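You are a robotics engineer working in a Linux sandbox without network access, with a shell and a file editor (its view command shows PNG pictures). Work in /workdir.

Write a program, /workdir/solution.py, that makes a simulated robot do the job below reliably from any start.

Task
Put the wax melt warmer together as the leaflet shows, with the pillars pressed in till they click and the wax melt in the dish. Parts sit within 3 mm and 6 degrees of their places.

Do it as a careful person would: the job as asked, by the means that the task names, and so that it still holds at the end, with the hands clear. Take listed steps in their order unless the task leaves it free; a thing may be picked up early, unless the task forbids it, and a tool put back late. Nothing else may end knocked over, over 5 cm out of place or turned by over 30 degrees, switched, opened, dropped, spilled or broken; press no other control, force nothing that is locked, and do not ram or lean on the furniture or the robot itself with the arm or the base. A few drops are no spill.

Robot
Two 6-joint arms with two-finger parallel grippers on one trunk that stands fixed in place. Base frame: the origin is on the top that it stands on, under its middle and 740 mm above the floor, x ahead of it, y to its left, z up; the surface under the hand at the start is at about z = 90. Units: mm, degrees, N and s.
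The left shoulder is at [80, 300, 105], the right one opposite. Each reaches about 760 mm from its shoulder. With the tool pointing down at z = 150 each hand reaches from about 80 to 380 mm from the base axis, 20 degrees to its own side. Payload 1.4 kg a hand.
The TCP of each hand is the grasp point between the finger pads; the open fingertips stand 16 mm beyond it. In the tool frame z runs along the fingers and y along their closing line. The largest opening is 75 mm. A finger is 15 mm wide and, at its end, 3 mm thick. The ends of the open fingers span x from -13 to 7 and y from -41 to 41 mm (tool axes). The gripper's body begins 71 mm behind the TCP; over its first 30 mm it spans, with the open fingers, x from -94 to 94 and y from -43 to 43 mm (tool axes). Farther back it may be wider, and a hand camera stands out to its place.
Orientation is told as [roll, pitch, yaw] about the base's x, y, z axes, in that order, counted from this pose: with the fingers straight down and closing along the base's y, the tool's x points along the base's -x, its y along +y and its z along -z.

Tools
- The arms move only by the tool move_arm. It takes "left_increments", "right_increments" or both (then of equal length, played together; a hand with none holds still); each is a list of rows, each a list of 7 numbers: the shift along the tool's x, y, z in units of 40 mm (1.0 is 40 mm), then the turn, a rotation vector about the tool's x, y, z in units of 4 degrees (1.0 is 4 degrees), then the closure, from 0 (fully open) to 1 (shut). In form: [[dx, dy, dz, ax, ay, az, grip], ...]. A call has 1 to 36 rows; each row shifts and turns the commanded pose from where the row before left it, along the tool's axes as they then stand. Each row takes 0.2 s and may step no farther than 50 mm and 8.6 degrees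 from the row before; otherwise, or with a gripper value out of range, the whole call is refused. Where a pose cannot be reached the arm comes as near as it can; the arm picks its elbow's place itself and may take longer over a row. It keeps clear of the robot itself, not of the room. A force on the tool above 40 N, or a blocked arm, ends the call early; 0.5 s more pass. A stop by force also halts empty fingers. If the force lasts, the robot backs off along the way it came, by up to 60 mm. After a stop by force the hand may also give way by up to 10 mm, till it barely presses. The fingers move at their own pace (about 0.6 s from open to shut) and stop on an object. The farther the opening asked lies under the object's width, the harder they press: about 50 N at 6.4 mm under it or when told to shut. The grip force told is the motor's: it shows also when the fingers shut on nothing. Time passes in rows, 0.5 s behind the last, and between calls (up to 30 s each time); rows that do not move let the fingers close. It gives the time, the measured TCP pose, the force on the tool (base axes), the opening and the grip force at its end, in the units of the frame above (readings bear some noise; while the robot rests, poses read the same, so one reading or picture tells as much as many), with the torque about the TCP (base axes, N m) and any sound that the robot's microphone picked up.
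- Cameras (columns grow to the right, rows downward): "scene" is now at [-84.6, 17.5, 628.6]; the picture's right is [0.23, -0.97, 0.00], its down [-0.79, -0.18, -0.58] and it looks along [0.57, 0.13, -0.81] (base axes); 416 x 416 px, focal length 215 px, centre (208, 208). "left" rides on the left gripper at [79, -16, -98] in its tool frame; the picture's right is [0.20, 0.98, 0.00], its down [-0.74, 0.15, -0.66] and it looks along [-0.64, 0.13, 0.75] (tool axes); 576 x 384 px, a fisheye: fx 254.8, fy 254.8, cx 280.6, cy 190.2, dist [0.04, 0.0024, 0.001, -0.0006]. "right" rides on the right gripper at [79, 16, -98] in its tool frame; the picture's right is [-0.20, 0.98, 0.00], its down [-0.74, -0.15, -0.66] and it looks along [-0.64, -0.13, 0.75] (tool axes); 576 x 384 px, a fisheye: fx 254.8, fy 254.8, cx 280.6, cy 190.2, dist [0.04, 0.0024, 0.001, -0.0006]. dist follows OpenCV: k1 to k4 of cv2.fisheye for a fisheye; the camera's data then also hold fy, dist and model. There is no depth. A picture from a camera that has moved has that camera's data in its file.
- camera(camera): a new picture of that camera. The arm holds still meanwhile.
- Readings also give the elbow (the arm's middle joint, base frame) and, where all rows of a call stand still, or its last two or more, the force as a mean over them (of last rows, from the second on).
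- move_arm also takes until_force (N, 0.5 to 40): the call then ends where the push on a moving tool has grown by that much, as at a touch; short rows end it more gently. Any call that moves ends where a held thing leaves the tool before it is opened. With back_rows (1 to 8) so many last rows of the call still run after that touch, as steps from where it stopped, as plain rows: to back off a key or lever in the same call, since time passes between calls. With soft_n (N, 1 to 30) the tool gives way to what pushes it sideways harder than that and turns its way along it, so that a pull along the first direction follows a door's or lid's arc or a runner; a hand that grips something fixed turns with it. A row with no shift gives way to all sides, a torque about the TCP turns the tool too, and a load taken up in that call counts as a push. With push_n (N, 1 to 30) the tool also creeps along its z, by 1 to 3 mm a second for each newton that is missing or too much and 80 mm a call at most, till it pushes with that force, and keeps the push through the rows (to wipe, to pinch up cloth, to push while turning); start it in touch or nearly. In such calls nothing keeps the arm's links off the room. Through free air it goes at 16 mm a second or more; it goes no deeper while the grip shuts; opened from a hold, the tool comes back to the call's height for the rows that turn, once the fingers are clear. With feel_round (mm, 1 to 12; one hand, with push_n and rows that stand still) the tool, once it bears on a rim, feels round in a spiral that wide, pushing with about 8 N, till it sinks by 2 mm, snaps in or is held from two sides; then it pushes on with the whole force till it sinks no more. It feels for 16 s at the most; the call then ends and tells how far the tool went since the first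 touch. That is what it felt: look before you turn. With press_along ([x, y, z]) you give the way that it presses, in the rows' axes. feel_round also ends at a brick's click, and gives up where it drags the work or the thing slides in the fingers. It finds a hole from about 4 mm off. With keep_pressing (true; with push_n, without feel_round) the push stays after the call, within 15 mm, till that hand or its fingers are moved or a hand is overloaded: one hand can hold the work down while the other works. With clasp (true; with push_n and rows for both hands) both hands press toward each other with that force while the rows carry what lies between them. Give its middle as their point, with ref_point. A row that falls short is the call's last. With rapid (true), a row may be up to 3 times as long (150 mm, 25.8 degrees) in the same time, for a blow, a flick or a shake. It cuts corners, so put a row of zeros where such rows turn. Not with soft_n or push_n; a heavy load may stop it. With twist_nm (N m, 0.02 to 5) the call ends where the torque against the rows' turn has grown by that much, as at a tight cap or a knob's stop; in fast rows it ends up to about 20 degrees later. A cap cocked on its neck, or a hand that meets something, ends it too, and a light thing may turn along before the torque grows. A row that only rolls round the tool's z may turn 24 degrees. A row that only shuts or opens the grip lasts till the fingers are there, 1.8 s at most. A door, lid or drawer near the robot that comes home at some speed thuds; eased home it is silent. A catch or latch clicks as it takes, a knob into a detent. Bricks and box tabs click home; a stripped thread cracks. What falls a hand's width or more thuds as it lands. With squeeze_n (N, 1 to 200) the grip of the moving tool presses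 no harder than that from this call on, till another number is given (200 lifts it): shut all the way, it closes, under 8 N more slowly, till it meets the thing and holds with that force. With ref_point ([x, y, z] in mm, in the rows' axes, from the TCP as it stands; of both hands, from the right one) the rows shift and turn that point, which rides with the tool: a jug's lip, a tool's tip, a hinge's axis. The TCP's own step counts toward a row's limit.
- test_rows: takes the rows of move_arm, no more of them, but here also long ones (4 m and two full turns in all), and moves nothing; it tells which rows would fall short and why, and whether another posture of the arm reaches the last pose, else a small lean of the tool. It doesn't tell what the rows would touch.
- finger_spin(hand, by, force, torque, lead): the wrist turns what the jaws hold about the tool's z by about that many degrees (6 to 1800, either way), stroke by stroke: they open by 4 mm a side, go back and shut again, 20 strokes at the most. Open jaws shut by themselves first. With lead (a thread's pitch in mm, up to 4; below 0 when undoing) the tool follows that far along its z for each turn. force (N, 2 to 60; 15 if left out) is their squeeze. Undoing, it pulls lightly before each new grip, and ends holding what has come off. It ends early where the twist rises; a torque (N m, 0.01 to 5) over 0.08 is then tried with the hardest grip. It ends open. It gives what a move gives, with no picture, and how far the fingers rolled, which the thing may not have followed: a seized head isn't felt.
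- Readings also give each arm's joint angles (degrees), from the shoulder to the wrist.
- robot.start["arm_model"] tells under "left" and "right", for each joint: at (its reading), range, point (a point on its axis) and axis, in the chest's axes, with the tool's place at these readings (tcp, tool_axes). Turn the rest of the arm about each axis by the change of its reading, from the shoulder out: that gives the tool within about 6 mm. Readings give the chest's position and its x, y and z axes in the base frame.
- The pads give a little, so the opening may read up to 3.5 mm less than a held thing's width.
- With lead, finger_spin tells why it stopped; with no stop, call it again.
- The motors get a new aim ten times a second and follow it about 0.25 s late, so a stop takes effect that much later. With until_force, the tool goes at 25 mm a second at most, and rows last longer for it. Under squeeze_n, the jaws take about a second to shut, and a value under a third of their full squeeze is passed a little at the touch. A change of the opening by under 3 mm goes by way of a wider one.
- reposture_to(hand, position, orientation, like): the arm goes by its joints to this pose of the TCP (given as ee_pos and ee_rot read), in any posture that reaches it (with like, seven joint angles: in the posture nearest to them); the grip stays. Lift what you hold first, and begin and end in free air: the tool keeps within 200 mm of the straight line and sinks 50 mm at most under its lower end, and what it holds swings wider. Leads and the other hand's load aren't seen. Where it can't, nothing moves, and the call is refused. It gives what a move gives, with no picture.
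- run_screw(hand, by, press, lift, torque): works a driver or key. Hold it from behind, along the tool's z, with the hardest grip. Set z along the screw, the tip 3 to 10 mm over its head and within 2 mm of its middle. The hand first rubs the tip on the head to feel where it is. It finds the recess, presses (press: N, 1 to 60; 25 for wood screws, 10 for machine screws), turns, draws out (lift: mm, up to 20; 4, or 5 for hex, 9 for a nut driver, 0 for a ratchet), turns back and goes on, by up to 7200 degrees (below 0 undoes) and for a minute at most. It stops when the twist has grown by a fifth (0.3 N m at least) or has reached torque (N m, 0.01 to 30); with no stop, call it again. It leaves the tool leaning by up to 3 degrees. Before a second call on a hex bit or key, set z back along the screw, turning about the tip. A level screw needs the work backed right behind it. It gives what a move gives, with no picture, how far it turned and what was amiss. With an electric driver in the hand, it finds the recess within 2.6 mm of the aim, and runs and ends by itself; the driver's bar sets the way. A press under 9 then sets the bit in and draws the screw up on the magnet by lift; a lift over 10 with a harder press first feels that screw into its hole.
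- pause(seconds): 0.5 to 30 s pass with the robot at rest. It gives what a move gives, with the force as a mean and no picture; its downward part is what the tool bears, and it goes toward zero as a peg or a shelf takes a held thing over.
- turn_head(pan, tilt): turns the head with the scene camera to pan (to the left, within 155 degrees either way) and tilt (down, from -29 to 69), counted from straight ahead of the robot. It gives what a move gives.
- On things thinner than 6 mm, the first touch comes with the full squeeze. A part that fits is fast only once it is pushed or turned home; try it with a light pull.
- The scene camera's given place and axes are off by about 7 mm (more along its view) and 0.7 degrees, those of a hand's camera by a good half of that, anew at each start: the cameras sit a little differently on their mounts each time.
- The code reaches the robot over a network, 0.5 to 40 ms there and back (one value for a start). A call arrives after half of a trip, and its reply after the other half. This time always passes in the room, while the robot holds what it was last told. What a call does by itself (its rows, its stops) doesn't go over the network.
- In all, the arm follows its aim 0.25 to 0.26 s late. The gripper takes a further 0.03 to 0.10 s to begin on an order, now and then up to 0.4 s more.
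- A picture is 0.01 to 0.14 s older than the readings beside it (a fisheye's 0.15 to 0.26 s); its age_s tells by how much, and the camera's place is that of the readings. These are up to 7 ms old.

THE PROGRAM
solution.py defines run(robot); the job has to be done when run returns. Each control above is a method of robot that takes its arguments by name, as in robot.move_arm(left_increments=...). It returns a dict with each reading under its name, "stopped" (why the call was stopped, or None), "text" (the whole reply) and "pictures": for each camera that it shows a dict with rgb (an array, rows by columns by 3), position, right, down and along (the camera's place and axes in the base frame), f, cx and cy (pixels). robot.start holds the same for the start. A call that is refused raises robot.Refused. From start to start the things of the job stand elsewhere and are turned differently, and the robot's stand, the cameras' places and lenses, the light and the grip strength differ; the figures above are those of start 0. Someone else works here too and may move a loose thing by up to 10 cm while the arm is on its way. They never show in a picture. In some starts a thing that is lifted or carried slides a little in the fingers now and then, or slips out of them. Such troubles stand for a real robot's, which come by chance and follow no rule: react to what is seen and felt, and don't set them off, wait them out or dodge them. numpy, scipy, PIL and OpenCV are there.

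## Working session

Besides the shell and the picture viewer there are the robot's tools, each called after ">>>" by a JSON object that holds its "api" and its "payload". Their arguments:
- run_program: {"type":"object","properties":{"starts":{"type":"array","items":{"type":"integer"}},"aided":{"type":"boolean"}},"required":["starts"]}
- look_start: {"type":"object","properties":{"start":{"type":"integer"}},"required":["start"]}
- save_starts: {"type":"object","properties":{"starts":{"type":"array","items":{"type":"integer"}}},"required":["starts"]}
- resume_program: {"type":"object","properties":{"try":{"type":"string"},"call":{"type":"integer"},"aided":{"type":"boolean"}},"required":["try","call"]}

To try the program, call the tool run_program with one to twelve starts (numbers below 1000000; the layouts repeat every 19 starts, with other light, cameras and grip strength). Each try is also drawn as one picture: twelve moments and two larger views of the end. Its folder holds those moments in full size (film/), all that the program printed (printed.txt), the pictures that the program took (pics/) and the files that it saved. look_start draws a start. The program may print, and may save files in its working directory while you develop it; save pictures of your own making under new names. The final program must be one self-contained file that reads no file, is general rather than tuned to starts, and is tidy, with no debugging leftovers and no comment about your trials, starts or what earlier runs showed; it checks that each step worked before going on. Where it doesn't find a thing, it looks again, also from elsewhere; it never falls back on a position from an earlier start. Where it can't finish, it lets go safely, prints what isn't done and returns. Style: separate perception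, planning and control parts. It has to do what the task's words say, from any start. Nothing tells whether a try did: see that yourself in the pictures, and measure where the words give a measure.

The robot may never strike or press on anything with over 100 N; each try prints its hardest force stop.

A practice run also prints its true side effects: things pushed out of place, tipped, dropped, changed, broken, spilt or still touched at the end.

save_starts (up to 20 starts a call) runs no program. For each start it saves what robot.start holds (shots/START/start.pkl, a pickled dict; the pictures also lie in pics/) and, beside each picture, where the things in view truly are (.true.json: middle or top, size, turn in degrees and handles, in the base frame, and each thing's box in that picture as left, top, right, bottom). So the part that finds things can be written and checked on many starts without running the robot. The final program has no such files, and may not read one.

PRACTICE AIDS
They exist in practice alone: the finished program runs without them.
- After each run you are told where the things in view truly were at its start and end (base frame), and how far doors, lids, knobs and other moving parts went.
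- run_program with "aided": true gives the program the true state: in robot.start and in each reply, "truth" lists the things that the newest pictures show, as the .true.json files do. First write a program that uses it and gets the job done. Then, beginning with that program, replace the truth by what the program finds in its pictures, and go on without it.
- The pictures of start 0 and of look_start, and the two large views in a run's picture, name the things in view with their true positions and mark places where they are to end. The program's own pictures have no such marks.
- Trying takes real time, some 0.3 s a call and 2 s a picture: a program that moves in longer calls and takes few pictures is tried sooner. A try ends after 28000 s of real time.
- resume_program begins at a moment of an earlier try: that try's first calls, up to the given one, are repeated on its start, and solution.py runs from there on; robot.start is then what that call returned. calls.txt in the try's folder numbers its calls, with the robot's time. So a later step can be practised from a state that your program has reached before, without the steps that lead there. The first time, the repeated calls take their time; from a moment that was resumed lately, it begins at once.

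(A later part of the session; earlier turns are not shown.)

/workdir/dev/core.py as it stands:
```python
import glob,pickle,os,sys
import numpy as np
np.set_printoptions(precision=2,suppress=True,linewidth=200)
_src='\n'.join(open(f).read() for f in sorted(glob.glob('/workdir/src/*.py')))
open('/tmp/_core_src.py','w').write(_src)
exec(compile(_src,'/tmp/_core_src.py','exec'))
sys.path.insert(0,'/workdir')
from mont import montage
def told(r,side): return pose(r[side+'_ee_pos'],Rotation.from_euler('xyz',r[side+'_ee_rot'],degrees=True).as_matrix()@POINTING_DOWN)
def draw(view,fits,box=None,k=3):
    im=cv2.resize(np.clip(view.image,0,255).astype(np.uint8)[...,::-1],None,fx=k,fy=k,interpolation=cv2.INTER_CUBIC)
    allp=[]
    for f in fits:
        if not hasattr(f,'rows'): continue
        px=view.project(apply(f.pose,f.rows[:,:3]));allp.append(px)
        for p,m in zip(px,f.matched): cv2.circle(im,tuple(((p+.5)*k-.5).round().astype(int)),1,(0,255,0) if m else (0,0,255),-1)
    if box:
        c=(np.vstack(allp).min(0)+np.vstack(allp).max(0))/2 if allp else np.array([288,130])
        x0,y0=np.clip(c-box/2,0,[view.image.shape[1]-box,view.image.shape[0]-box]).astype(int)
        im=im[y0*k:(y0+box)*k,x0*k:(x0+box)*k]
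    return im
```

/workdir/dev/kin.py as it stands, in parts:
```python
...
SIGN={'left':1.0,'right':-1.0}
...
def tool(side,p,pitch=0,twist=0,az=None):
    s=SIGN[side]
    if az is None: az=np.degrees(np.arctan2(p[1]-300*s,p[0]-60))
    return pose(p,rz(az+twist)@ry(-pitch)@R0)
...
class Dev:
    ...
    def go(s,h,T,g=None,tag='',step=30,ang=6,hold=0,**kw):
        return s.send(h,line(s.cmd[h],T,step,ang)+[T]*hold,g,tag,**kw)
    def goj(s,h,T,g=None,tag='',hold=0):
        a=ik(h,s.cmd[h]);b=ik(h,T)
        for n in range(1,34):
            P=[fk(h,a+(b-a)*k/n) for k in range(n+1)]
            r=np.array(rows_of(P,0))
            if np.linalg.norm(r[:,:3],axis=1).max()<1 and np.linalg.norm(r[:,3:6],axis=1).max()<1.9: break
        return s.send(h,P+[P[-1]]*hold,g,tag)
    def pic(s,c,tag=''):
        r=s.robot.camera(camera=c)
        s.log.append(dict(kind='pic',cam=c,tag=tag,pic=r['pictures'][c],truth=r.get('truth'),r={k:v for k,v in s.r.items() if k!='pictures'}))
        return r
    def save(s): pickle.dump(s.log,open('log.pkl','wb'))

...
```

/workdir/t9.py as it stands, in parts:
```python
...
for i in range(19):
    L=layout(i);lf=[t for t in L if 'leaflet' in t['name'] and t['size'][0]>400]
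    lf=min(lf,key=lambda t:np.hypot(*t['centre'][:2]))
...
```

View /workdir/v/a.png

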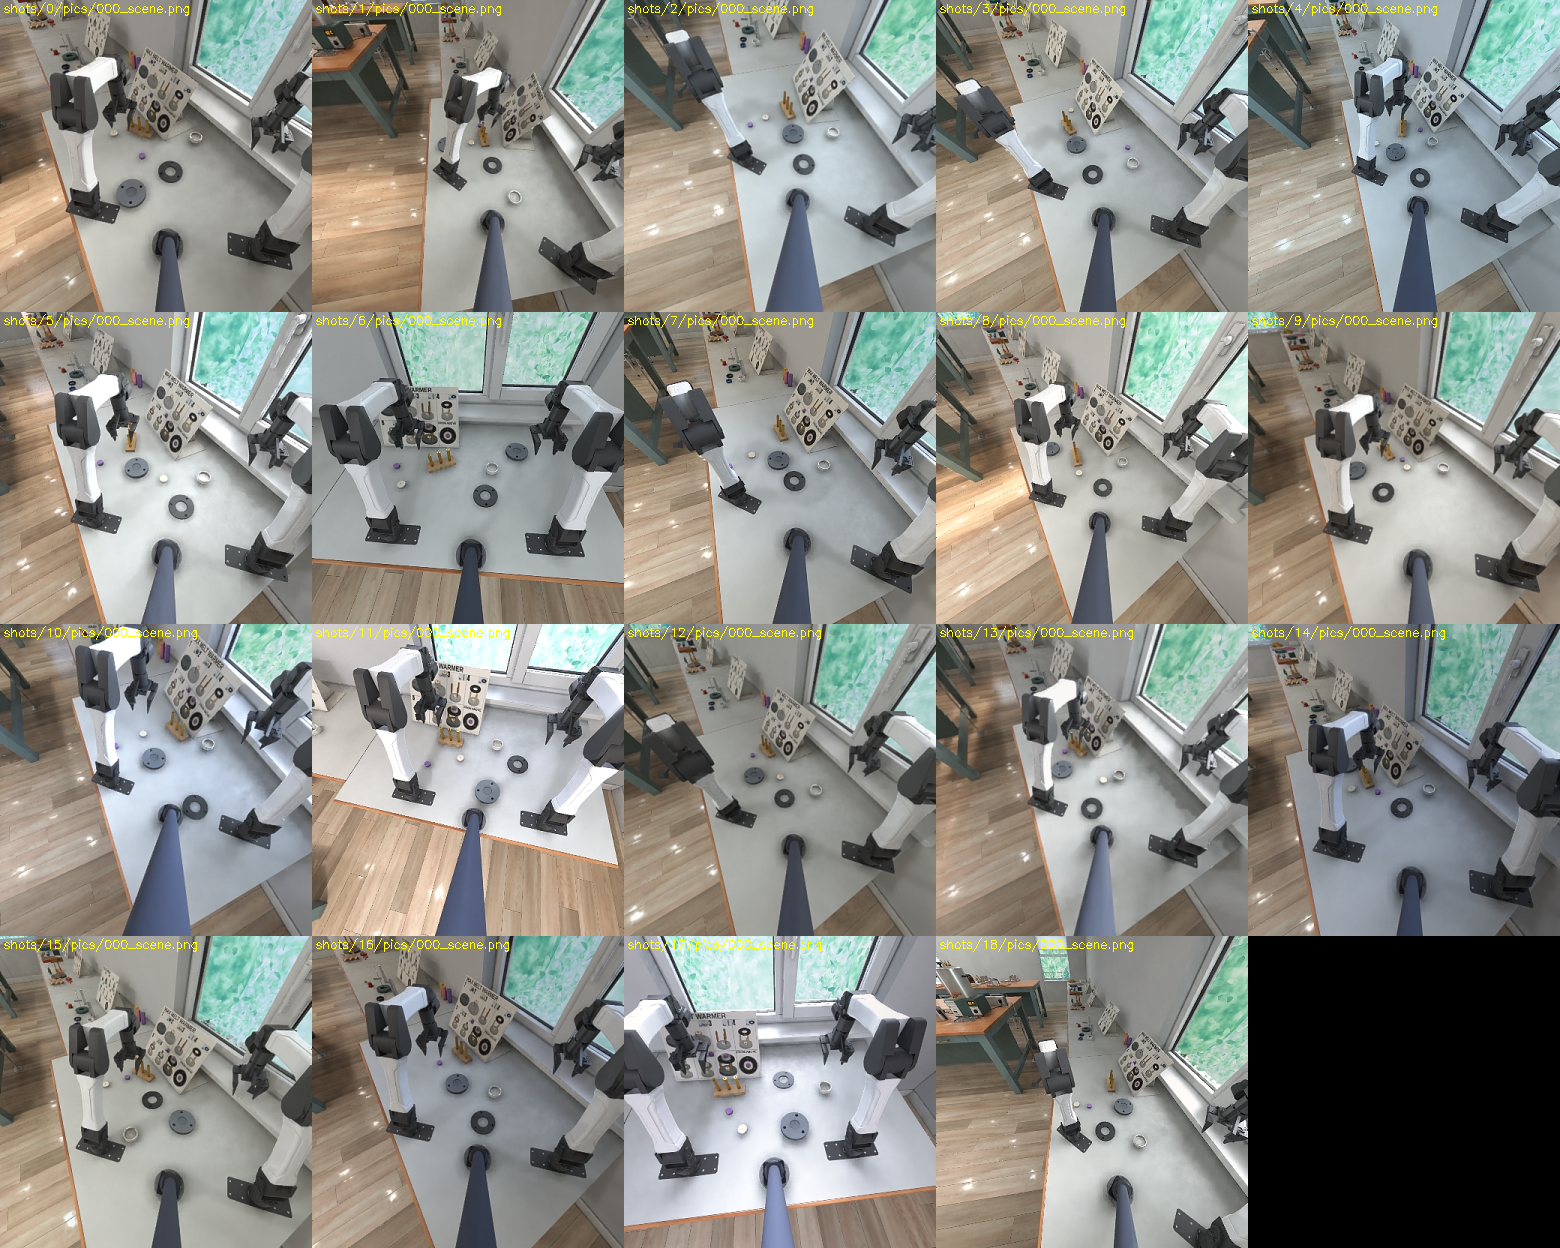

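```bash
cd /workdir && sed -i "s/if 'leaflet' in t\['name'\] and t\['size'\]\[0\]>400/if t['name']=='warmer leaflet'/" t9.py && python3 t9.py
```

```text
 0 [672.0, 183.0, 133.0] -135.0 [420.0, 193.0, 265.0] sh [ 350. -515.]  ring [ 372 -170] dish [285  42] rack [  91 -168] base [ 375 -362] teal [  35 -293] melt [ 236 -238]
 1 [635.0, 183.0, 133.0] -149.0 [420.0, 193.0, 265.0] sh [ 433. -396.]  ring [ 343 -164] dish [519 -63] rack [ 148 -225] base [ 229 -449] teal [ 197 -300] melt [  33 -254]Traceback (most recent call last):
  File "/workdir/t9.py", line 6, in <module>
    lf=min(lf,key=lambda t:np.hypot(*t['centre'][:2]))
ValueError: min() iterable argument is empty
```

View /workdir/v/a.png

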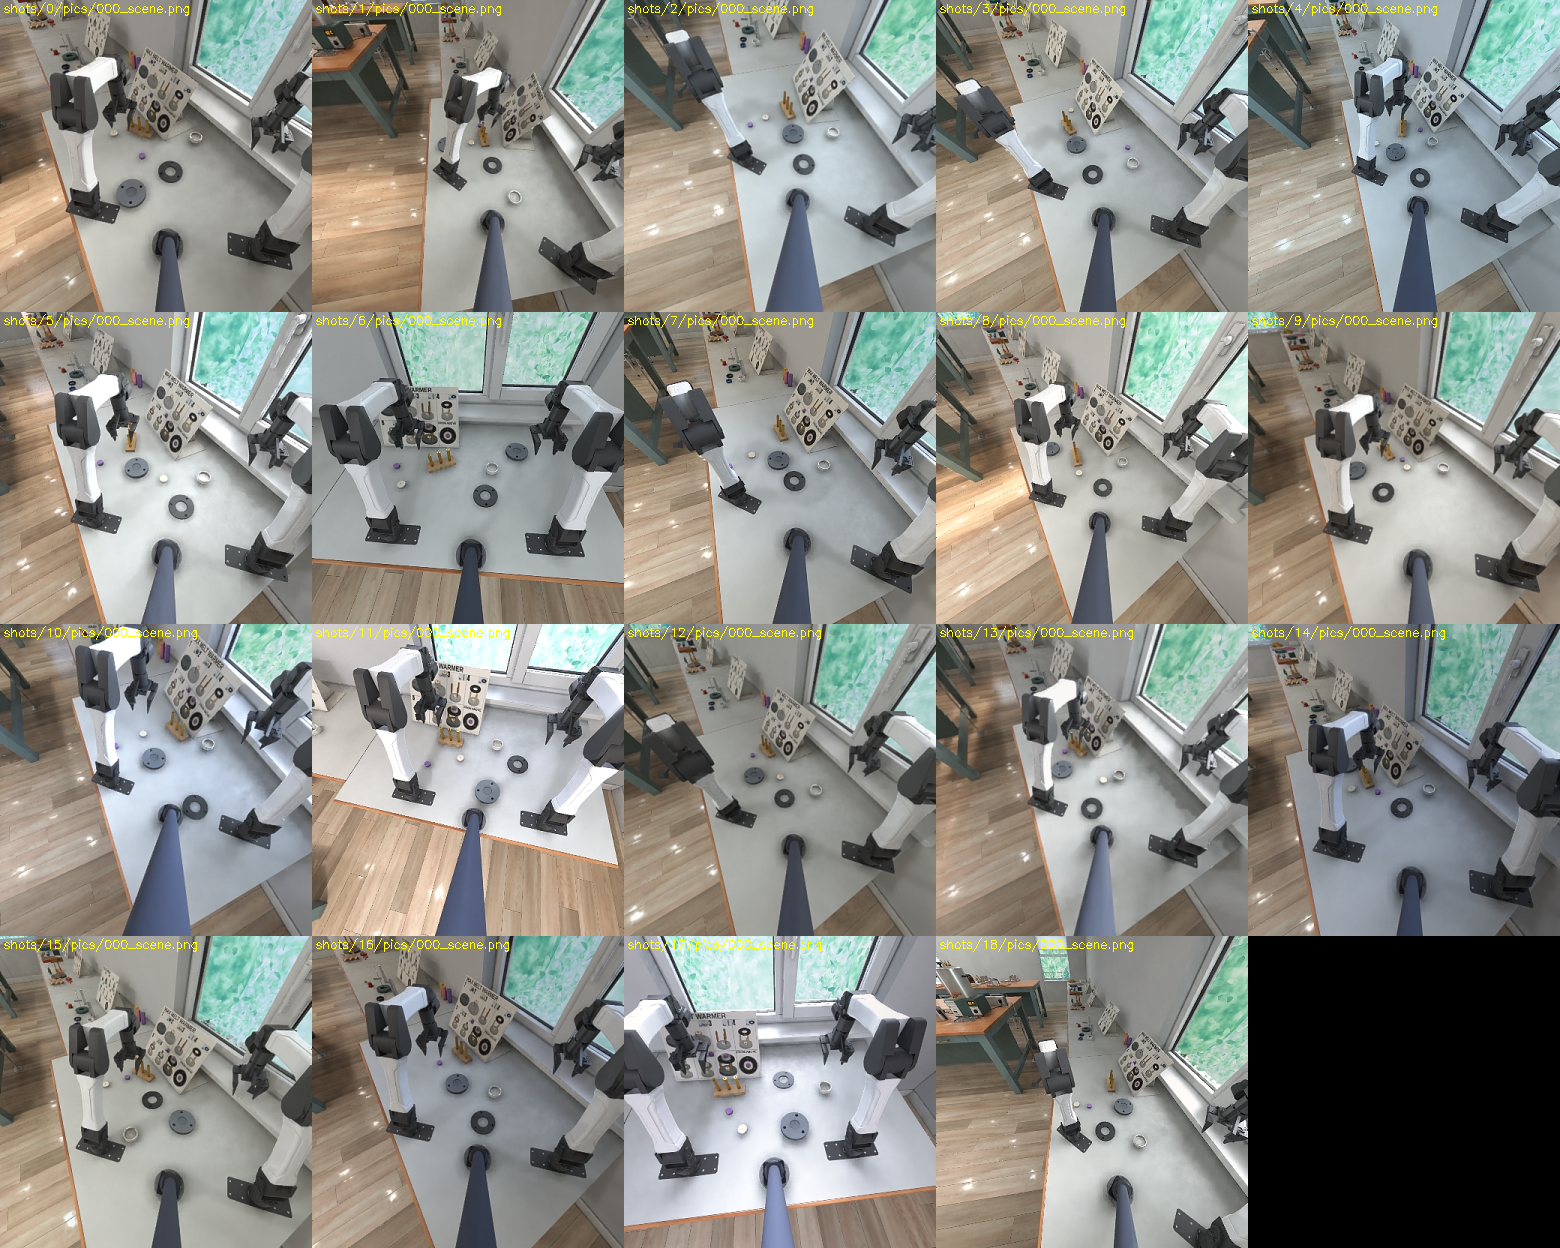

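```bash
cd /workdir && sed -i "s/^    lf=min/    if not lf: print(i,[t['name'] for t in L]);continue\n    lf=min/" t9.py && python3 t9.py
```

```text
 0 [672.0, 183.0, 133.0] -135.0 [420.0, 193.0, 265.0] sh [ 350. -515.]  ring [ 372 -170] dish [285  42] rack [  91 -168] base [ 375 -362] teal [  35 -293] melt [ 236 -238]
 1 [635.0, 183.0, 133.0] -149.0 [420.0, 193.0, 265.0] sh [ 433. -396.]  ring [ 343 -164] dish [519 -63] rack [ 148 -225] base [ 229 -449] teal [ 197 -300] melt [  33 -254]
2 ['brass pillar', 'brass pillar', 'brass pillar', 'dish ring', 'melt dish', 'pillar rack', 'slate base', 'tealight', 'wax melt']
3 ['brass pillar', 'brass pillar', 'brass pillar', 'dish ring', 'melt dish', 'pillar rack', 'second window handle', 'slate base', 'tealight', 'wax melt']
 4 [701.0, 136.0, 133.0] -136.0 [420.0, 193.0, 265.0] sh [ 347. -563.]  ring [ 464 -312] dish [ 282 -149] rack [ 105 -282] base [ 270 -386] teal [ 167 -482] melt [ 158 -173]
 5 [660.0, 108.0, 133.0] -141.0 [420.0, 193.0, 265.0] sh [ 345. -527.]  ring [ 441 -190] dish [366 -29] rack [  -7 -253] base [ 176 -289] teal [ 290 -199] melt [  68 -445]
 6 [617.0, 309.0, 133.0] -89.0 [420.0, 193.0, 265.0] sh [  -1. -557.]  ring [ 352 -383] dish [ 386 -245] rack [ 134 -220] base [ 524 -120] teal [ -32 -347] melt [ -90 -241]
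7 ['brass pillar', 'brass pillar', 'brass pillar', 'dish ring', 'melt dish', 'pillar rack', 'second window handle', 'slate base', 'tealight', 'wax melt']
 8 [635.0, 109.0, 133.0] -136.0 [420.0, 193.0, 265.0] sh [ 281. -537.]  ring [ 380 -246] dish [303 -52] rack [ 117 -284] base [ -35 -407] teal [ 233 -323] melt [-150 -160]
 9 [714.0, 158.0, 133.0] -137.0 [420.0, 193.0, 265.0] sh [ 381. -550.]  ring [ 292 -350] dish [325 -12] rack [  46 -222] base [  97 -428] teal [ 216 -176] melt [ 149 -165]
10 [655.0, 88.0, 133.0] -139.0 [420.0, 193.0, 265.0] sh [ 310. -550.]  ring [ 546 -242] dish [280 -46] rack [ 136 -157] base [ 262 -330] teal [  96 -334] melt [ 123 -488]
11 [594.0, 269.0, 133.0] -94.0 [420.0, 193.0, 265.0] sh [   6. -535.]  ring [ 457 -229] dish [ 328 -147] rack [  73 -187] base [ 336 -425] teal [ 158 -283] melt [   5 -365]
12 ['brass pillar', 'brass pillar', 'brass pillar', 'dish ring', 'melt dish', 'second window handle', 'slate base', 'tealight', 'wax melt']
13 [640.0, 258.0, 133.0] -134.0 [420.0, 193.0, 265.0] sh [ 373. -446.]  ring [ 488 -257] dish [391 -42] rack [  95 -167] base [ 211 -309] teal [ 375 -133] melt [  83 -250]
14 [628.0, 229.0, 133.0] -137.0 [420.0, 193.0, 265.0] sh [ 367. -439.]  ring [ 332 -132] dish [319  37] rack [  76 -210] base [ -77 -264] teal [ 108 -305] melt [ 193 -195]
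15 [632.0, 118.0, 133.0] -135.0 [420.0, 193.0, 265.0] sh [ 276. -533.]  ring [ 169 -235] dish [ 294 -404] rack [ -15 -197] base [ 346 -178] teal [ -40 -412] melt [ -34 -287]
16 [718.0, 129.0, 133.0] -134.0 [420.0, 193.0, 265.0] sh [ 334. -592.]  ring [ 482 -316] dish [ 396 -184] rack [  85 -176] base [ 249 -306] teal [ -61 -223] melt [  72 -312]
17 [551.0, 236.0, 133.0] -92.0 [420.0, 193.0, 265.0] sh [ -47. -493.]  ring [ 321 -119] dish [ 512 -191] rack [  63 -174] base [ 346 -370] teal [ 134 -372] melt [  72 -285]
18 ['brass pillar', 'brass pillar', 'dish ring', 'melt dish', 'pillar rack', 'slate base', 'tealight', 'wax melt']
```

View /workdir/v/a.png

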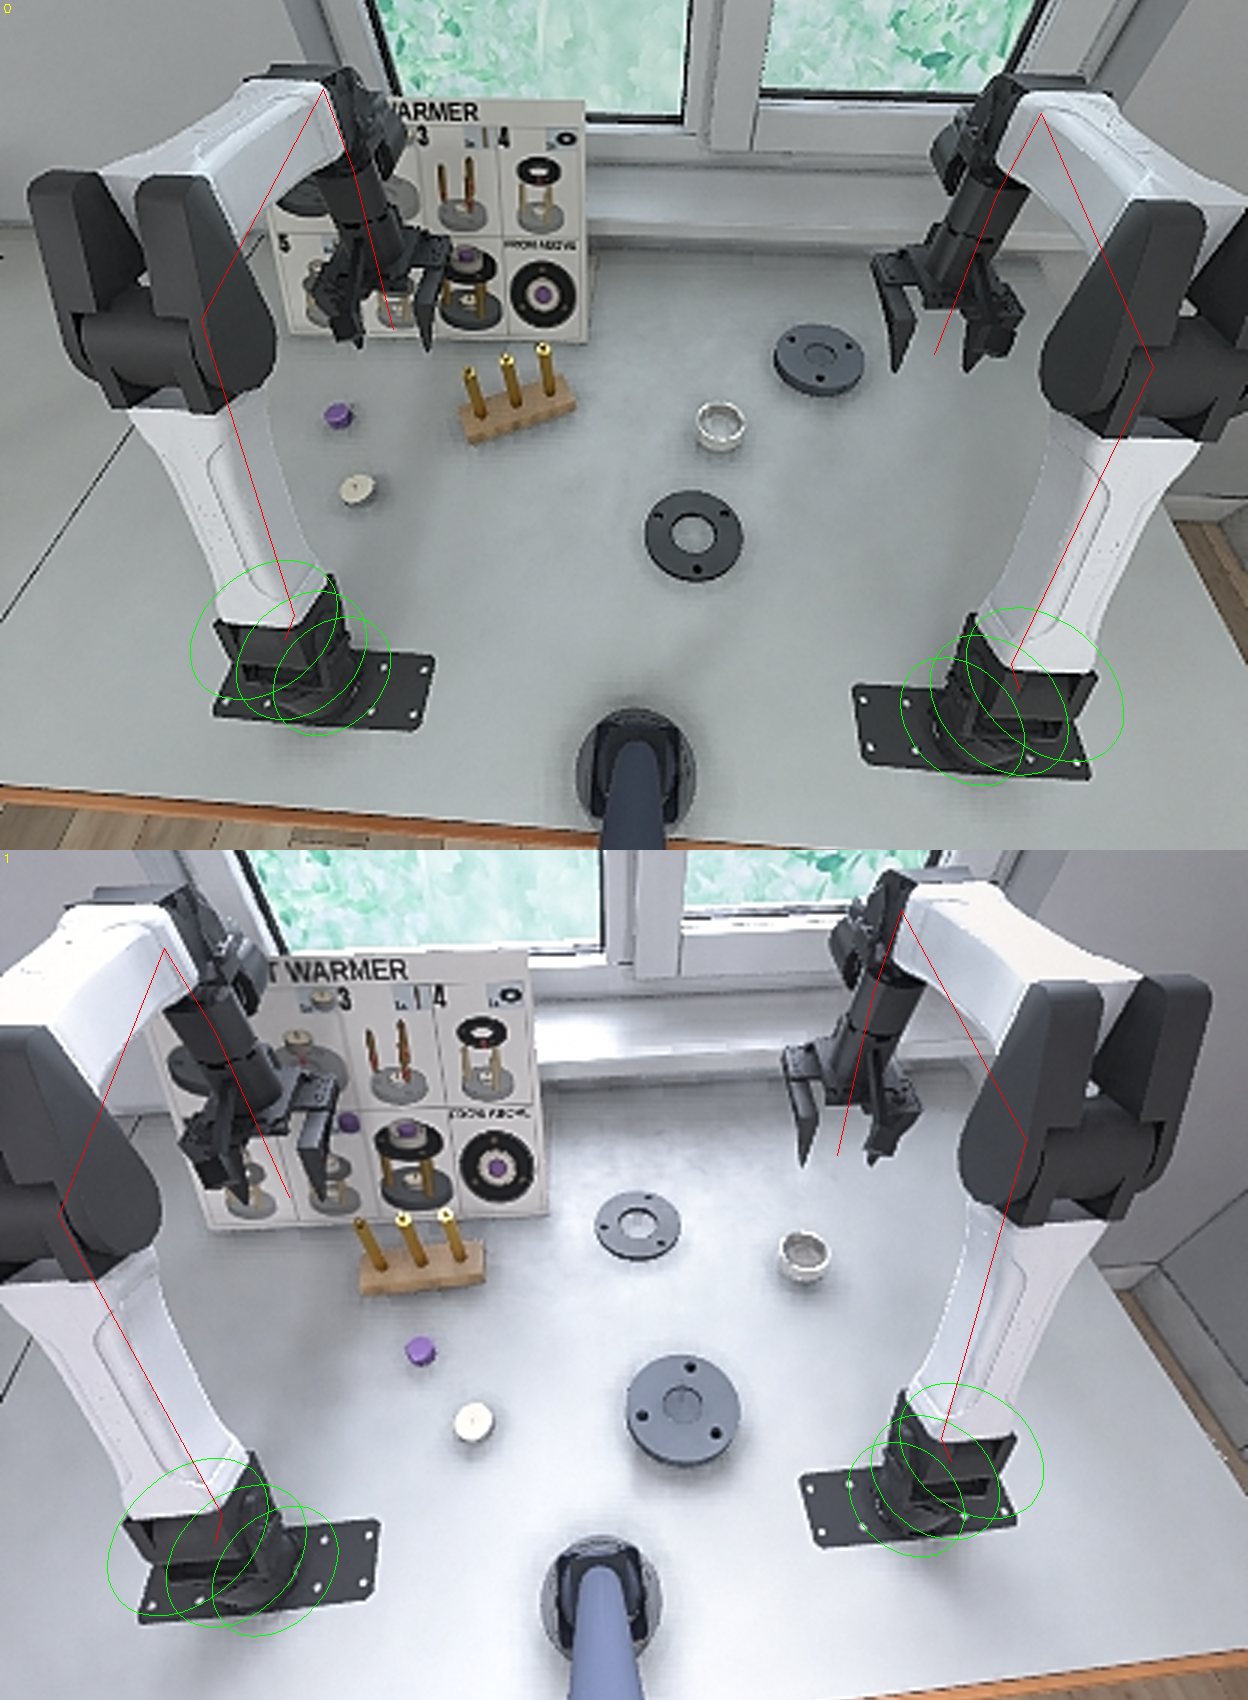

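```bash
cd /workdir && cat > dev/e4.py <<'EOF'

def ring_pose(h,az,r,z,pitch):
    return tool(h,[60+r*np.cos(np.radians(az)),300*SIGN[h]+r*np.sin(np.radians(az)),z],pitch)
def run(robot):
    d=Dev(robot)
    for c in ('left','right','scene'):
        d.log.append(dict(kind='pic',cam=c,tag='start',pic=robot.start['pictures'][c],truth=robot.start.get('truth'),r={k:v for k,v in robot.start.items() if k!='pictures'}))
    for h in ('right','left'):
        p=d.cmd[h][:3,3];az=np.degrees(np.arctan2(p[1]-300*SIGN[h],p[0]-60))
        d.go(h,tool(h,[p[0],p[1],max(p[2],158)],8))
        d.goj(h,ring_pose(h,az,220,195,12))
    d.goj('left',ring_pose('left',85,220,195,12));d.pic('scene','survey')
    for az in (25,-15,-55):
        d.goj('left',ring_pose('left',az,220,195,12),hold=1);d.pic('left','survey')
    d.goj('left',ring_pose('left',10,220,195,12));d.pic('scene','survey2')
    for az in (15,55):
        d.goj('right',ring_pose('right',az,220,195,12),hold=1);d.pic('right','survey')
    d.save()
EOF
cat dev/kin.py dev/e4.py > solution.py
```

```text
(no output)
```

>>> {"api": "run_program", "payload": {"starts": [0,1,2,3,4,5,6,7,8,9], "aided": true}}

```text
start 0: the program ran to its end; ended at 19 s after 18 calls; force stops 0; side effects: none; picture: runs/008_start0/film.png
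truly, at the start (base frame, mm): slate base middle [151.0, 174.0, 11.0], turned -15.0 degrees; tealight middle [440.0, 365.0, 8.0], turned 94.0 degrees; dish ring middle [289.0, 40.0, 5.0], turned -89.0 degrees; melt dish middle [500.0, -48.0, 16.0], turned 100.0 degrees; wax melt middle [337.0, 184.0, 10.0], turned 149.0 degrees; brass pillar middle [501.0, 282.0, 60.0], turned -105.0 degrees; brass pillar middle [489.0, 238.0, 60.0], turned -105.0 degrees; brass pillar middle [478.0, 195.0, 60.0], turned -105.0 degrees; pillar rack middle [489.0, 238.0, 11.0], turned -105.0 degrees; warmer leaflet middle [672.0, 183.0, 133.0], turned -135.0 degrees; second window handle middle [555.0, -263.0, 487.0], turned to 0.0 degrees (shut 0.0, open 90.0)
truly, at the end (base frame, mm): slate base middle [151.0, 174.0, 11.0], turned -15.0 degrees; tealight middle [440.0, 365.0, 8.0], turned 94.0 degrees; dish ring middle [289.0, 40.0, 5.0], turned -89.0 degrees; melt dish middle [500.0, -48.0, 16.0], turned 100.0 degrees; wax melt middle [337.0, 184.0, 10.0], turned 149.0 degrees; brass pillar middle [501.0, 282.0, 60.0], turned -105.0 degrees; brass pillar middle [489.0, 238.0, 60.0], turned -105.0 degrees; brass pillar middle [478.0, 195.0, 60.0], turned -105.0 degrees; pillar rack middle [489.0, 238.0, 11.0], turned -105.0 degrees; warmer leaflet middle [672.0, 183.0, 133.0], turned -135.0 degrees
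truly, parts that move: second window handle turns from 0 (shut) to 90 (open) degrees: 0 at the start, 0 to 0 on the way, 0 at the end

start 1: the program ran to its end; ended at 19 s after 18 calls; force stops 0; side effects: none; picture: runs/008_start1/film.png
truly, at the start (base frame, mm): slate base middle [207.0, 450.0, 11.0], turned -92.0 degrees; tealight middle [312.0, 339.0, 8.0], turned -91.0 degrees; dish ring middle [257.0, 147.0, 5.0], turned 153.0 degrees; melt dish middle [158.0, -30.0, 16.0], turned 49.0 degrees; wax melt middle [476.0, 384.0, 10.0], turned 151.0 degrees; brass pillar middle [423.0, 332.0, 60.0], turned -134.0 degrees; brass pillar middle [392.0, 300.0, 60.0], turned -134.0 degrees; brass pillar middle [361.0, 267.0, 60.0], turned -134.0 degrees; pillar rack middle [392.0, 300.0, 11.0], turned -134.0 degrees; warmer leaflet middle [635.0, 183.0, 133.0], turned -149.0 degrees
truly, at the end (base frame, mm): slate base middle [207.0, 450.0, 11.0], turned -92.0 degrees; tealight middle [312.0, 339.0, 8.0], turned -91.0 degrees; dish ring middle [257.0, 147.0, 5.0], turned 153.0 degrees; melt dish middle [158.0, -30.0, 16.0], turned 49.0 degrees; wax melt middle [476.0, 384.0, 10.0], turned 151.0 degrees; brass pillar middle [423.0, 332.0, 60.0], turned -134.0 degrees; brass pillar middle [392.0, 300.0, 60.0], turned -134.0 degrees; brass pillar middle [361.0, 267.0, 60.0], turned -134.0 degrees; pillar rack middle [392.0, 300.0, 11.0], turned -134.0 degrees; warmer leaflet middle [635.0, 183.0, 133.0], turned -149.0 degrees
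truly, parts that move: second window handle turns from 0 (shut) to 90 (open) degrees: 0 at the start, 0 to 0 on the way, 0 at the end

start 2: the program ran to its end; ended at 19 s after 18 calls; force stops 0; side effects: none; picture: runs/008_start2/film.png
truly, at the start (base frame, mm): slate base middle [311.0, 166.0, 11.0], turned -61.0 degrees; tealight middle [337.0, 357.0, 8.0], turned -148.0 degrees; dish ring middle [177.0, 44.0, 5.0], turned 76.0 degrees; melt dish middle [412.0, -20.0, 16.0], turned -37.0 degrees; wax melt middle [252.0, 405.0, 10.0], turned -4.0 degrees; brass pillar middle [480.0, 308.0, 60.0], turned -130.0 degrees; brass pillar middle [451.0, 273.0, 60.0], turned -130.0 degrees; brass pillar middle [423.0, 239.0, 60.0], turned -130.0 degrees; pillar rack middle [451.0, 273.0, 11.0], turned -130.0 degrees
truly, at the end (base frame, mm): slate base middle [311.0, 166.0, 11.0], turned -61.0 degrees; tealight middle [337.0, 357.0, 8.0], turned -148.0 degrees; dish ring middle [177.0, 44.0, 5.0], turned 76.0 degrees; melt dish middle [412.0, -20.0, 16.0], turned -37.0 degrees; wax melt middle [252.0, 405.0, 10.0], turned -4.0 degrees; brass pillar middle [480.0, 308.0, 60.0], turned -130.0 degrees; brass pillar middle [451.0, 273.0, 60.0], turned -130.0 degrees; brass pillar middle [423.0, 239.0, 60.0], turned -130.0 degrees; pillar rack middle [451.0, 273.0, 11.0], turned -130.0 degrees; warmer leaflet middle [642.0, 179.0, 133.0], turned -143.0 degrees
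truly, parts that move: second window handle turns from 0 (shut) to 90 (open) degrees: 0 at the start, 0 to 0 on the way, 0 at the end

start 3: the program ran to its end; ended at 19 s after 18 calls; force stops 0; side effects: none; picture: runs/008_start3/film.png
truly, at the start (base frame, mm): slate base middle [348.0, 259.0, 11.0], turned -125.0 degrees; tealight middle [630.0, 414.0, 8.0], turned -39.0 degrees; dish ring middle [198.0, 110.0, 5.0], turned -105.0 degrees; melt dish middle [318.0, -79.0, 16.0], turned 165.0 degrees; wax melt middle [427.0, -35.0, 10.0], turned -83.0 degrees; brass pillar middle [500.0, 400.0, 60.0], turned -131.0 degrees; brass pillar middle [471.0, 366.0, 60.0], turned -131.0 degrees; brass pillar middle [442.0, 331.0, 60.0], turned -131.0 degrees; pillar rack middle [471.0, 366.0, 11.0], turned -131.0 degrees; second window handle middle [590.0, -228.0, 487.0], turned to 0.0 degrees (shut 0.0, open 90.0)
truly, at the end (base frame, mm): slate base middle [348.0, 259.0, 11.0], turned -125.0 degrees; tealight middle [630.0, 414.0, 8.0], turned -39.0 degrees; dish ring middle [198.0, 110.0, 5.0], turned -105.0 degrees; melt dish middle [318.0, -79.0, 16.0], turned 165.0 degrees; wax melt middle [427.0, -35.0, 10.0], turned -83.0 degrees; brass pillar middle [500.0, 400.0, 60.0], turned -131.0 degrees; brass pillar middle [471.0, 366.0, 60.0], turned -131.0 degrees; brass pillar middle [442.0, 331.0, 60.0], turned -131.0 degrees; pillar rack middle [471.0, 366.0, 11.0], turned -131.0 degrees; warmer leaflet middle [680.0, 238.0, 133.0], turned -140.0 degrees
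truly, parts that move: second window handle turns from 0 (shut) to 90 (open) degrees: 0 at the start, 0 to 0 on the way, 0 at the end

start 4: the program ran to its end; ended at 19 s after 18 calls; force stops 0; side effects: none; picture: runs/008_start4/film.png
truly, at the start (base frame, mm): slate base middle [239.0, 226.0, 11.0], turned -123.0 degrees; tealight middle [246.0, 367.0, 8.0], turned -132.0 degrees; dish ring middle [150.0, 38.0, 5.0], turned 54.0 degrees; melt dish middle [395.0, 47.0, 16.0], turned 35.0 degrees; wax melt middle [467.0, 151.0, 10.0], turned -97.0 degrees; brass pillar middle [471.0, 282.0, 60.0], turned -159.0 degrees; brass pillar middle [429.0, 266.0, 60.0], turned -159.0 degrees; brass pillar middle [387.0, 250.0, 60.0], turned -159.0 degrees; pillar rack middle [429.0, 266.0, 11.0], turned -159.0 degrees; warmer leaflet middle [701.0, 136.0, 133.0], turned -136.0 degrees; second window handle middle [555.0, -263.0, 487.0], turned to 0.0 degrees (shut 0.0, open 90.0)
truly, at the end (base frame, mm): slate base middle [239.0, 226.0, 11.0], turned -123.0 degrees; tealight middle [246.0, 367.0, 8.0], turned -132.0 degrees; dish ring middle [150.0, 38.0, 5.0], turned 54.0 degrees; melt dish middle [395.0, 47.0, 16.0], turned 35.0 degrees; wax melt middle [467.0, 151.0, 10.0], turned -97.0 degrees; brass pillar middle [471.0, 282.0, 60.0], turned -159.0 degrees; brass pillar middle [429.0, 266.0, 60.0], turned -159.0 degrees; brass pillar middle [387.0, 250.0, 60.0], turned -159.0 degrees; pillar rack middle [429.0, 266.0, 11.0], turned -159.0 degrees
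truly, parts that move: second window handle turns from 0 (shut) to 90 (open) degrees: 0 at the start, 0 to 0 on the way, 0 at the end

start 5: the program ran to its end; ended at 19 s after 18 calls; force stops 0; side effects: none; picture: runs/008_start5/film.png
truly, at the start (base frame, mm): slate base middle [341.0, 222.0, 11.0], turned 168.0 degrees; tealight middle [310.0, 80.0, 8.0], turned 16.0 degrees; dish ring middle [198.0, -22.0, 5.0], turned -115.0 degrees; melt dish middle [357.0, -100.0, 16.0], turned 53.0 degrees; wax melt middle [327.0, 411.0, 10.0], turned -146.0 degrees; brass pillar middle [550.0, 320.0, 60.0], turned -166.0 degrees; brass pillar middle [506.0, 309.0, 60.0], turned -166.0 degrees; brass pillar middle [463.0, 298.0, 60.0], turned -166.0 degrees; pillar rack middle [506.0, 309.0, 11.0], turned -166.0 degrees; warmer leaflet middle [660.0, 108.0, 133.0], turned -141.0 degrees; second window handle middle [590.0, -228.0, 487.0], turned to 0.0 degrees (shut 0.0, open 90.0)
truly, at the end (base frame, mm): slate base middle [341.0, 222.0, 11.0], turned 168.0 degrees; tealight middle [310.0, 80.0, 8.0], turned 16.0 degrees; dish ring middle [198.0, -22.0, 5.0], turned -115.0 degrees; melt dish middle [357.0, -100.0, 16.0], turned 53.0 degrees; wax melt middle [327.0, 411.0, 10.0], turned -146.0 degrees; brass pillar middle [550.0, 320.0, 60.0], turned -166.0 degrees; brass pillar middle [506.0, 309.0, 60.0], turned -166.0 degrees; brass pillar middle [463.0, 298.0, 60.0], turned -166.0 degrees; pillar rack middle [506.0, 309.0, 11.0], turned -166.0 degrees
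truly, parts that move: second window handle turns from 0 (shut) to 90 (open) degrees: 0 at the start, 0 to 0 on the way, 0 at the end

start 6: the program ran to its end; ended at 20 s after 18 calls; force stops 0; side effects: none; picture: runs/008_start6/film.png
truly, at the start (base frame, mm): slate base middle [506.0, -217.0, 11.0], turned 83.0 degrees; tealight middle [269.0, 335.0, 8.0], turned 54.0 degrees; dish ring middle [240.0, -50.0, 5.0], turned 96.0 degrees; melt dish middle [379.0, -81.0, 16.0], turned -122.0 degrees; wax melt middle [374.0, 395.0, 10.0], turned 94.0 degrees; brass pillar middle [378.0, 211.0, 60.0], turned -63.0 degrees; brass pillar middle [399.0, 171.0, 60.0], turned -63.0 degrees; brass pillar middle [419.0, 131.0, 60.0], turned -63.0 degrees; pillar rack middle [399.0, 171.0, 11.0], turned -63.0 degrees; warmer leaflet middle [617.0, 309.0, 133.0], turned -89.0 degrees
truly, at the end (base frame, mm): slate base middle [506.0, -217.0, 11.0], turned 83.0 degrees; tealight middle [269.0, 335.0, 8.0], turned 54.0 degrees; dish ring middle [240.0, -50.0, 5.0], turned 96.0 degrees; melt dish middle [379.0, -81.0, 16.0], turned -122.0 degrees; wax melt middle [374.0, 395.0, 10.0], turned 94.0 degrees; brass pillar middle [378.0, 211.0, 60.0], turned -63.0 degrees; brass pillar middle [399.0, 171.0, 60.0], turned -63.0 degrees; brass pillar middle [419.0, 131.0, 60.0], turned -63.0 degrees; pillar rack middle [399.0, 171.0, 11.0], turned -63.0 degrees; warmer leaflet middle [617.0, 309.0, 133.0], turned -89.0 degrees

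start 7: the program ran to its end; ended at 20 s after 18 calls; force stops 0; side effects: none; picture: runs/008_start7/film.png
truly, at the start (base frame, mm): slate base middle [328.0, 232.0, 11.0], turned 142.0 degrees; tealight middle [297.0, 380.0, 8.0], turned 55.0 degrees; dish ring middle [253.0, 109.0, 5.0], turned -131.0 degrees; melt dish middle [392.0, 6.0, 16.0], turned -92.0 degrees; wax melt middle [181.0, 444.0, 10.0], turned -96.0 degrees; brass pillar middle [561.0, 348.0, 60.0], turned -135.0 degrees; brass pillar middle [529.0, 316.0, 60.0], turned -135.0 degrees; brass pillar middle [497.0, 284.0, 60.0], turned -135.0 degrees; second window handle middle [555.0, -193.0, 487.0], turned to 0.0 degrees (shut 0.0, open 90.0); pillar rack middle [529.0, 316.0, 11.0], turned -135.0 degrees
truly, at the end (base frame, mm): slate base middle [328.0, 232.0, 11.0], turned 142.0 degrees; tealight middle [297.0, 380.0, 8.0], turned 55.0 degrees; dish ring middle [253.0, 109.0, 5.0], turned -131.0 degrees; melt dish middle [392.0, 6.0, 16.0], turned -92.0 degrees; wax melt middle [181.0, 444.0, 10.0], turned -96.0 degrees; brass pillar middle [561.0, 348.0, 60.0], turned -135.0 degrees; brass pillar middle [529.0, 316.0, 60.0], turned -135.0 degrees; brass pillar middle [497.0, 284.0, 60.0], turned -135.0 degrees; pillar rack middle [529.0, 316.0, 11.0], turned -135.0 degrees; warmer leaflet middle [666.0, 185.0, 133.0], turned -137.0 degrees
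truly, parts that move: second window handle turns from 0 (shut) to 90 (open) degrees: 0 at the start, 0 to 0 on the way, 0 at the end

start 8: the program ran to its end; ended at 20 s after 18 calls; force stops 0; side effects: none; picture: runs/008_start8/film.png
truly, at the start (base frame, mm): slate base middle [378.0, 426.0, 11.0], turned 133.0 degrees; tealight middle [243.0, 180.0, 8.0], turned -80.0 degrees; dish ring middle [191.0, 22.0, 5.0], turned 170.0 degrees; melt dish middle [381.0, -64.0, 16.0], turned 176.0 degrees; wax melt middle [632.0, 328.0, 10.0], turned -138.0 degrees; brass pillar middle [394.0, 253.0, 60.0], turned -153.0 degrees; brass pillar middle [354.0, 232.0, 60.0], turned -153.0 degrees; brass pillar middle [314.0, 212.0, 60.0], turned -153.0 degrees; pillar rack middle [354.0, 232.0, 11.0], turned -153.0 degrees; warmer leaflet middle [635.0, 109.0, 133.0], turned -136.0 degrees; second window handle middle [555.0, -263.0, 487.0], turned to 0.0 degrees (shut 0.0, open 90.0)
truly, at the end (base frame, mm): slate base middle [378.0, 426.0, 11.0], turned 133.0 degrees; tealight middle [243.0, 180.0, 8.0], turned -80.0 degrees; dish ring middle [191.0, 22.0, 5.0], turned 170.0 degrees; melt dish middle [381.0, -64.0, 16.0], turned 176.0 degrees; wax melt middle [632.0, 328.0, 10.0], turned -138.0 degrees; brass pillar middle [394.0, 253.0, 60.0], turned -153.0 degrees; brass pillar middle [354.0, 232.0, 60.0], turned -153.0 degrees; brass pillar middle [314.0, 212.0, 60.0], turned -153.0 degrees; pillar rack middle [354.0, 232.0, 11.0], turned -153.0 degrees; warmer leaflet middle [635.0, 109.0, 133.0], turned -136.0 degrees
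truly, parts that move: second window handle turns from 0 (shut) to 90 (open) degrees: 0 at the start, 0 to 0 on the way, 0 at the end

start 9: the program ran to its end; ended at 20 s after 18 calls; force stops 0; side effects: none; picture: runs/008_start9/film.png
truly, at the start (base frame, mm): slate base middle [351.0, 405.0, 11.0], turned -35.0 degrees; tealight middle [436.0, 139.0, 8.0], turned -100.0 degrees; dish ring middle [262.0, 215.0, 5.0], turned 66.0 degrees; melt dish middle [468.0, -55.0, 16.0], turned 57.0 degrees; wax melt middle [492.0, 177.0, 10.0], turned -139.0 degrees; brass pillar middle [560.0, 321.0, 60.0], turned -134.0 degrees; brass pillar middle [529.0, 289.0, 60.0], turned -134.0 degrees; brass pillar middle [498.0, 256.0, 60.0], turned -134.0 degrees; pillar rack middle [529.0, 289.0, 11.0], turned -134.0 degrees; warmer leaflet middle [714.0, 158.0, 133.0], turned -137.0 degrees; second window handle middle [590.0, -228.0, 487.0], turned to 0.0 degrees (shut 0.0, open 90.0)
truly, at the end (base frame, mm): slate base middle [351.0, 405.0, 11.0], turned -35.0 degrees; tealight middle [436.0, 139.0, 8.0], turned -100.0 degrees; dish ring middle [262.0, 215.0, 5.0], turned 66.0 degrees; melt dish middle [468.0, -55.0, 16.0], turned 57.0 degrees; wax melt middle [492.0, 177.0, 10.0], turned -139.0 degrees; brass pillar middle [560.0, 321.0, 60.0], turned -134.0 degrees; brass pillar middle [529.0, 289.0, 60.0], turned -134.0 degrees; brass pillar middle [498.0, 256.0, 60.0], turned -134.0 degrees; pillar rack middle [529.0, 289.0, 11.0], turned -134.0 degrees
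truly, parts that move: second window handle turns from 0 (shut) to 90 (open) degrees: 0 at the start, 0 to 0 on the way, 0 at the end
```

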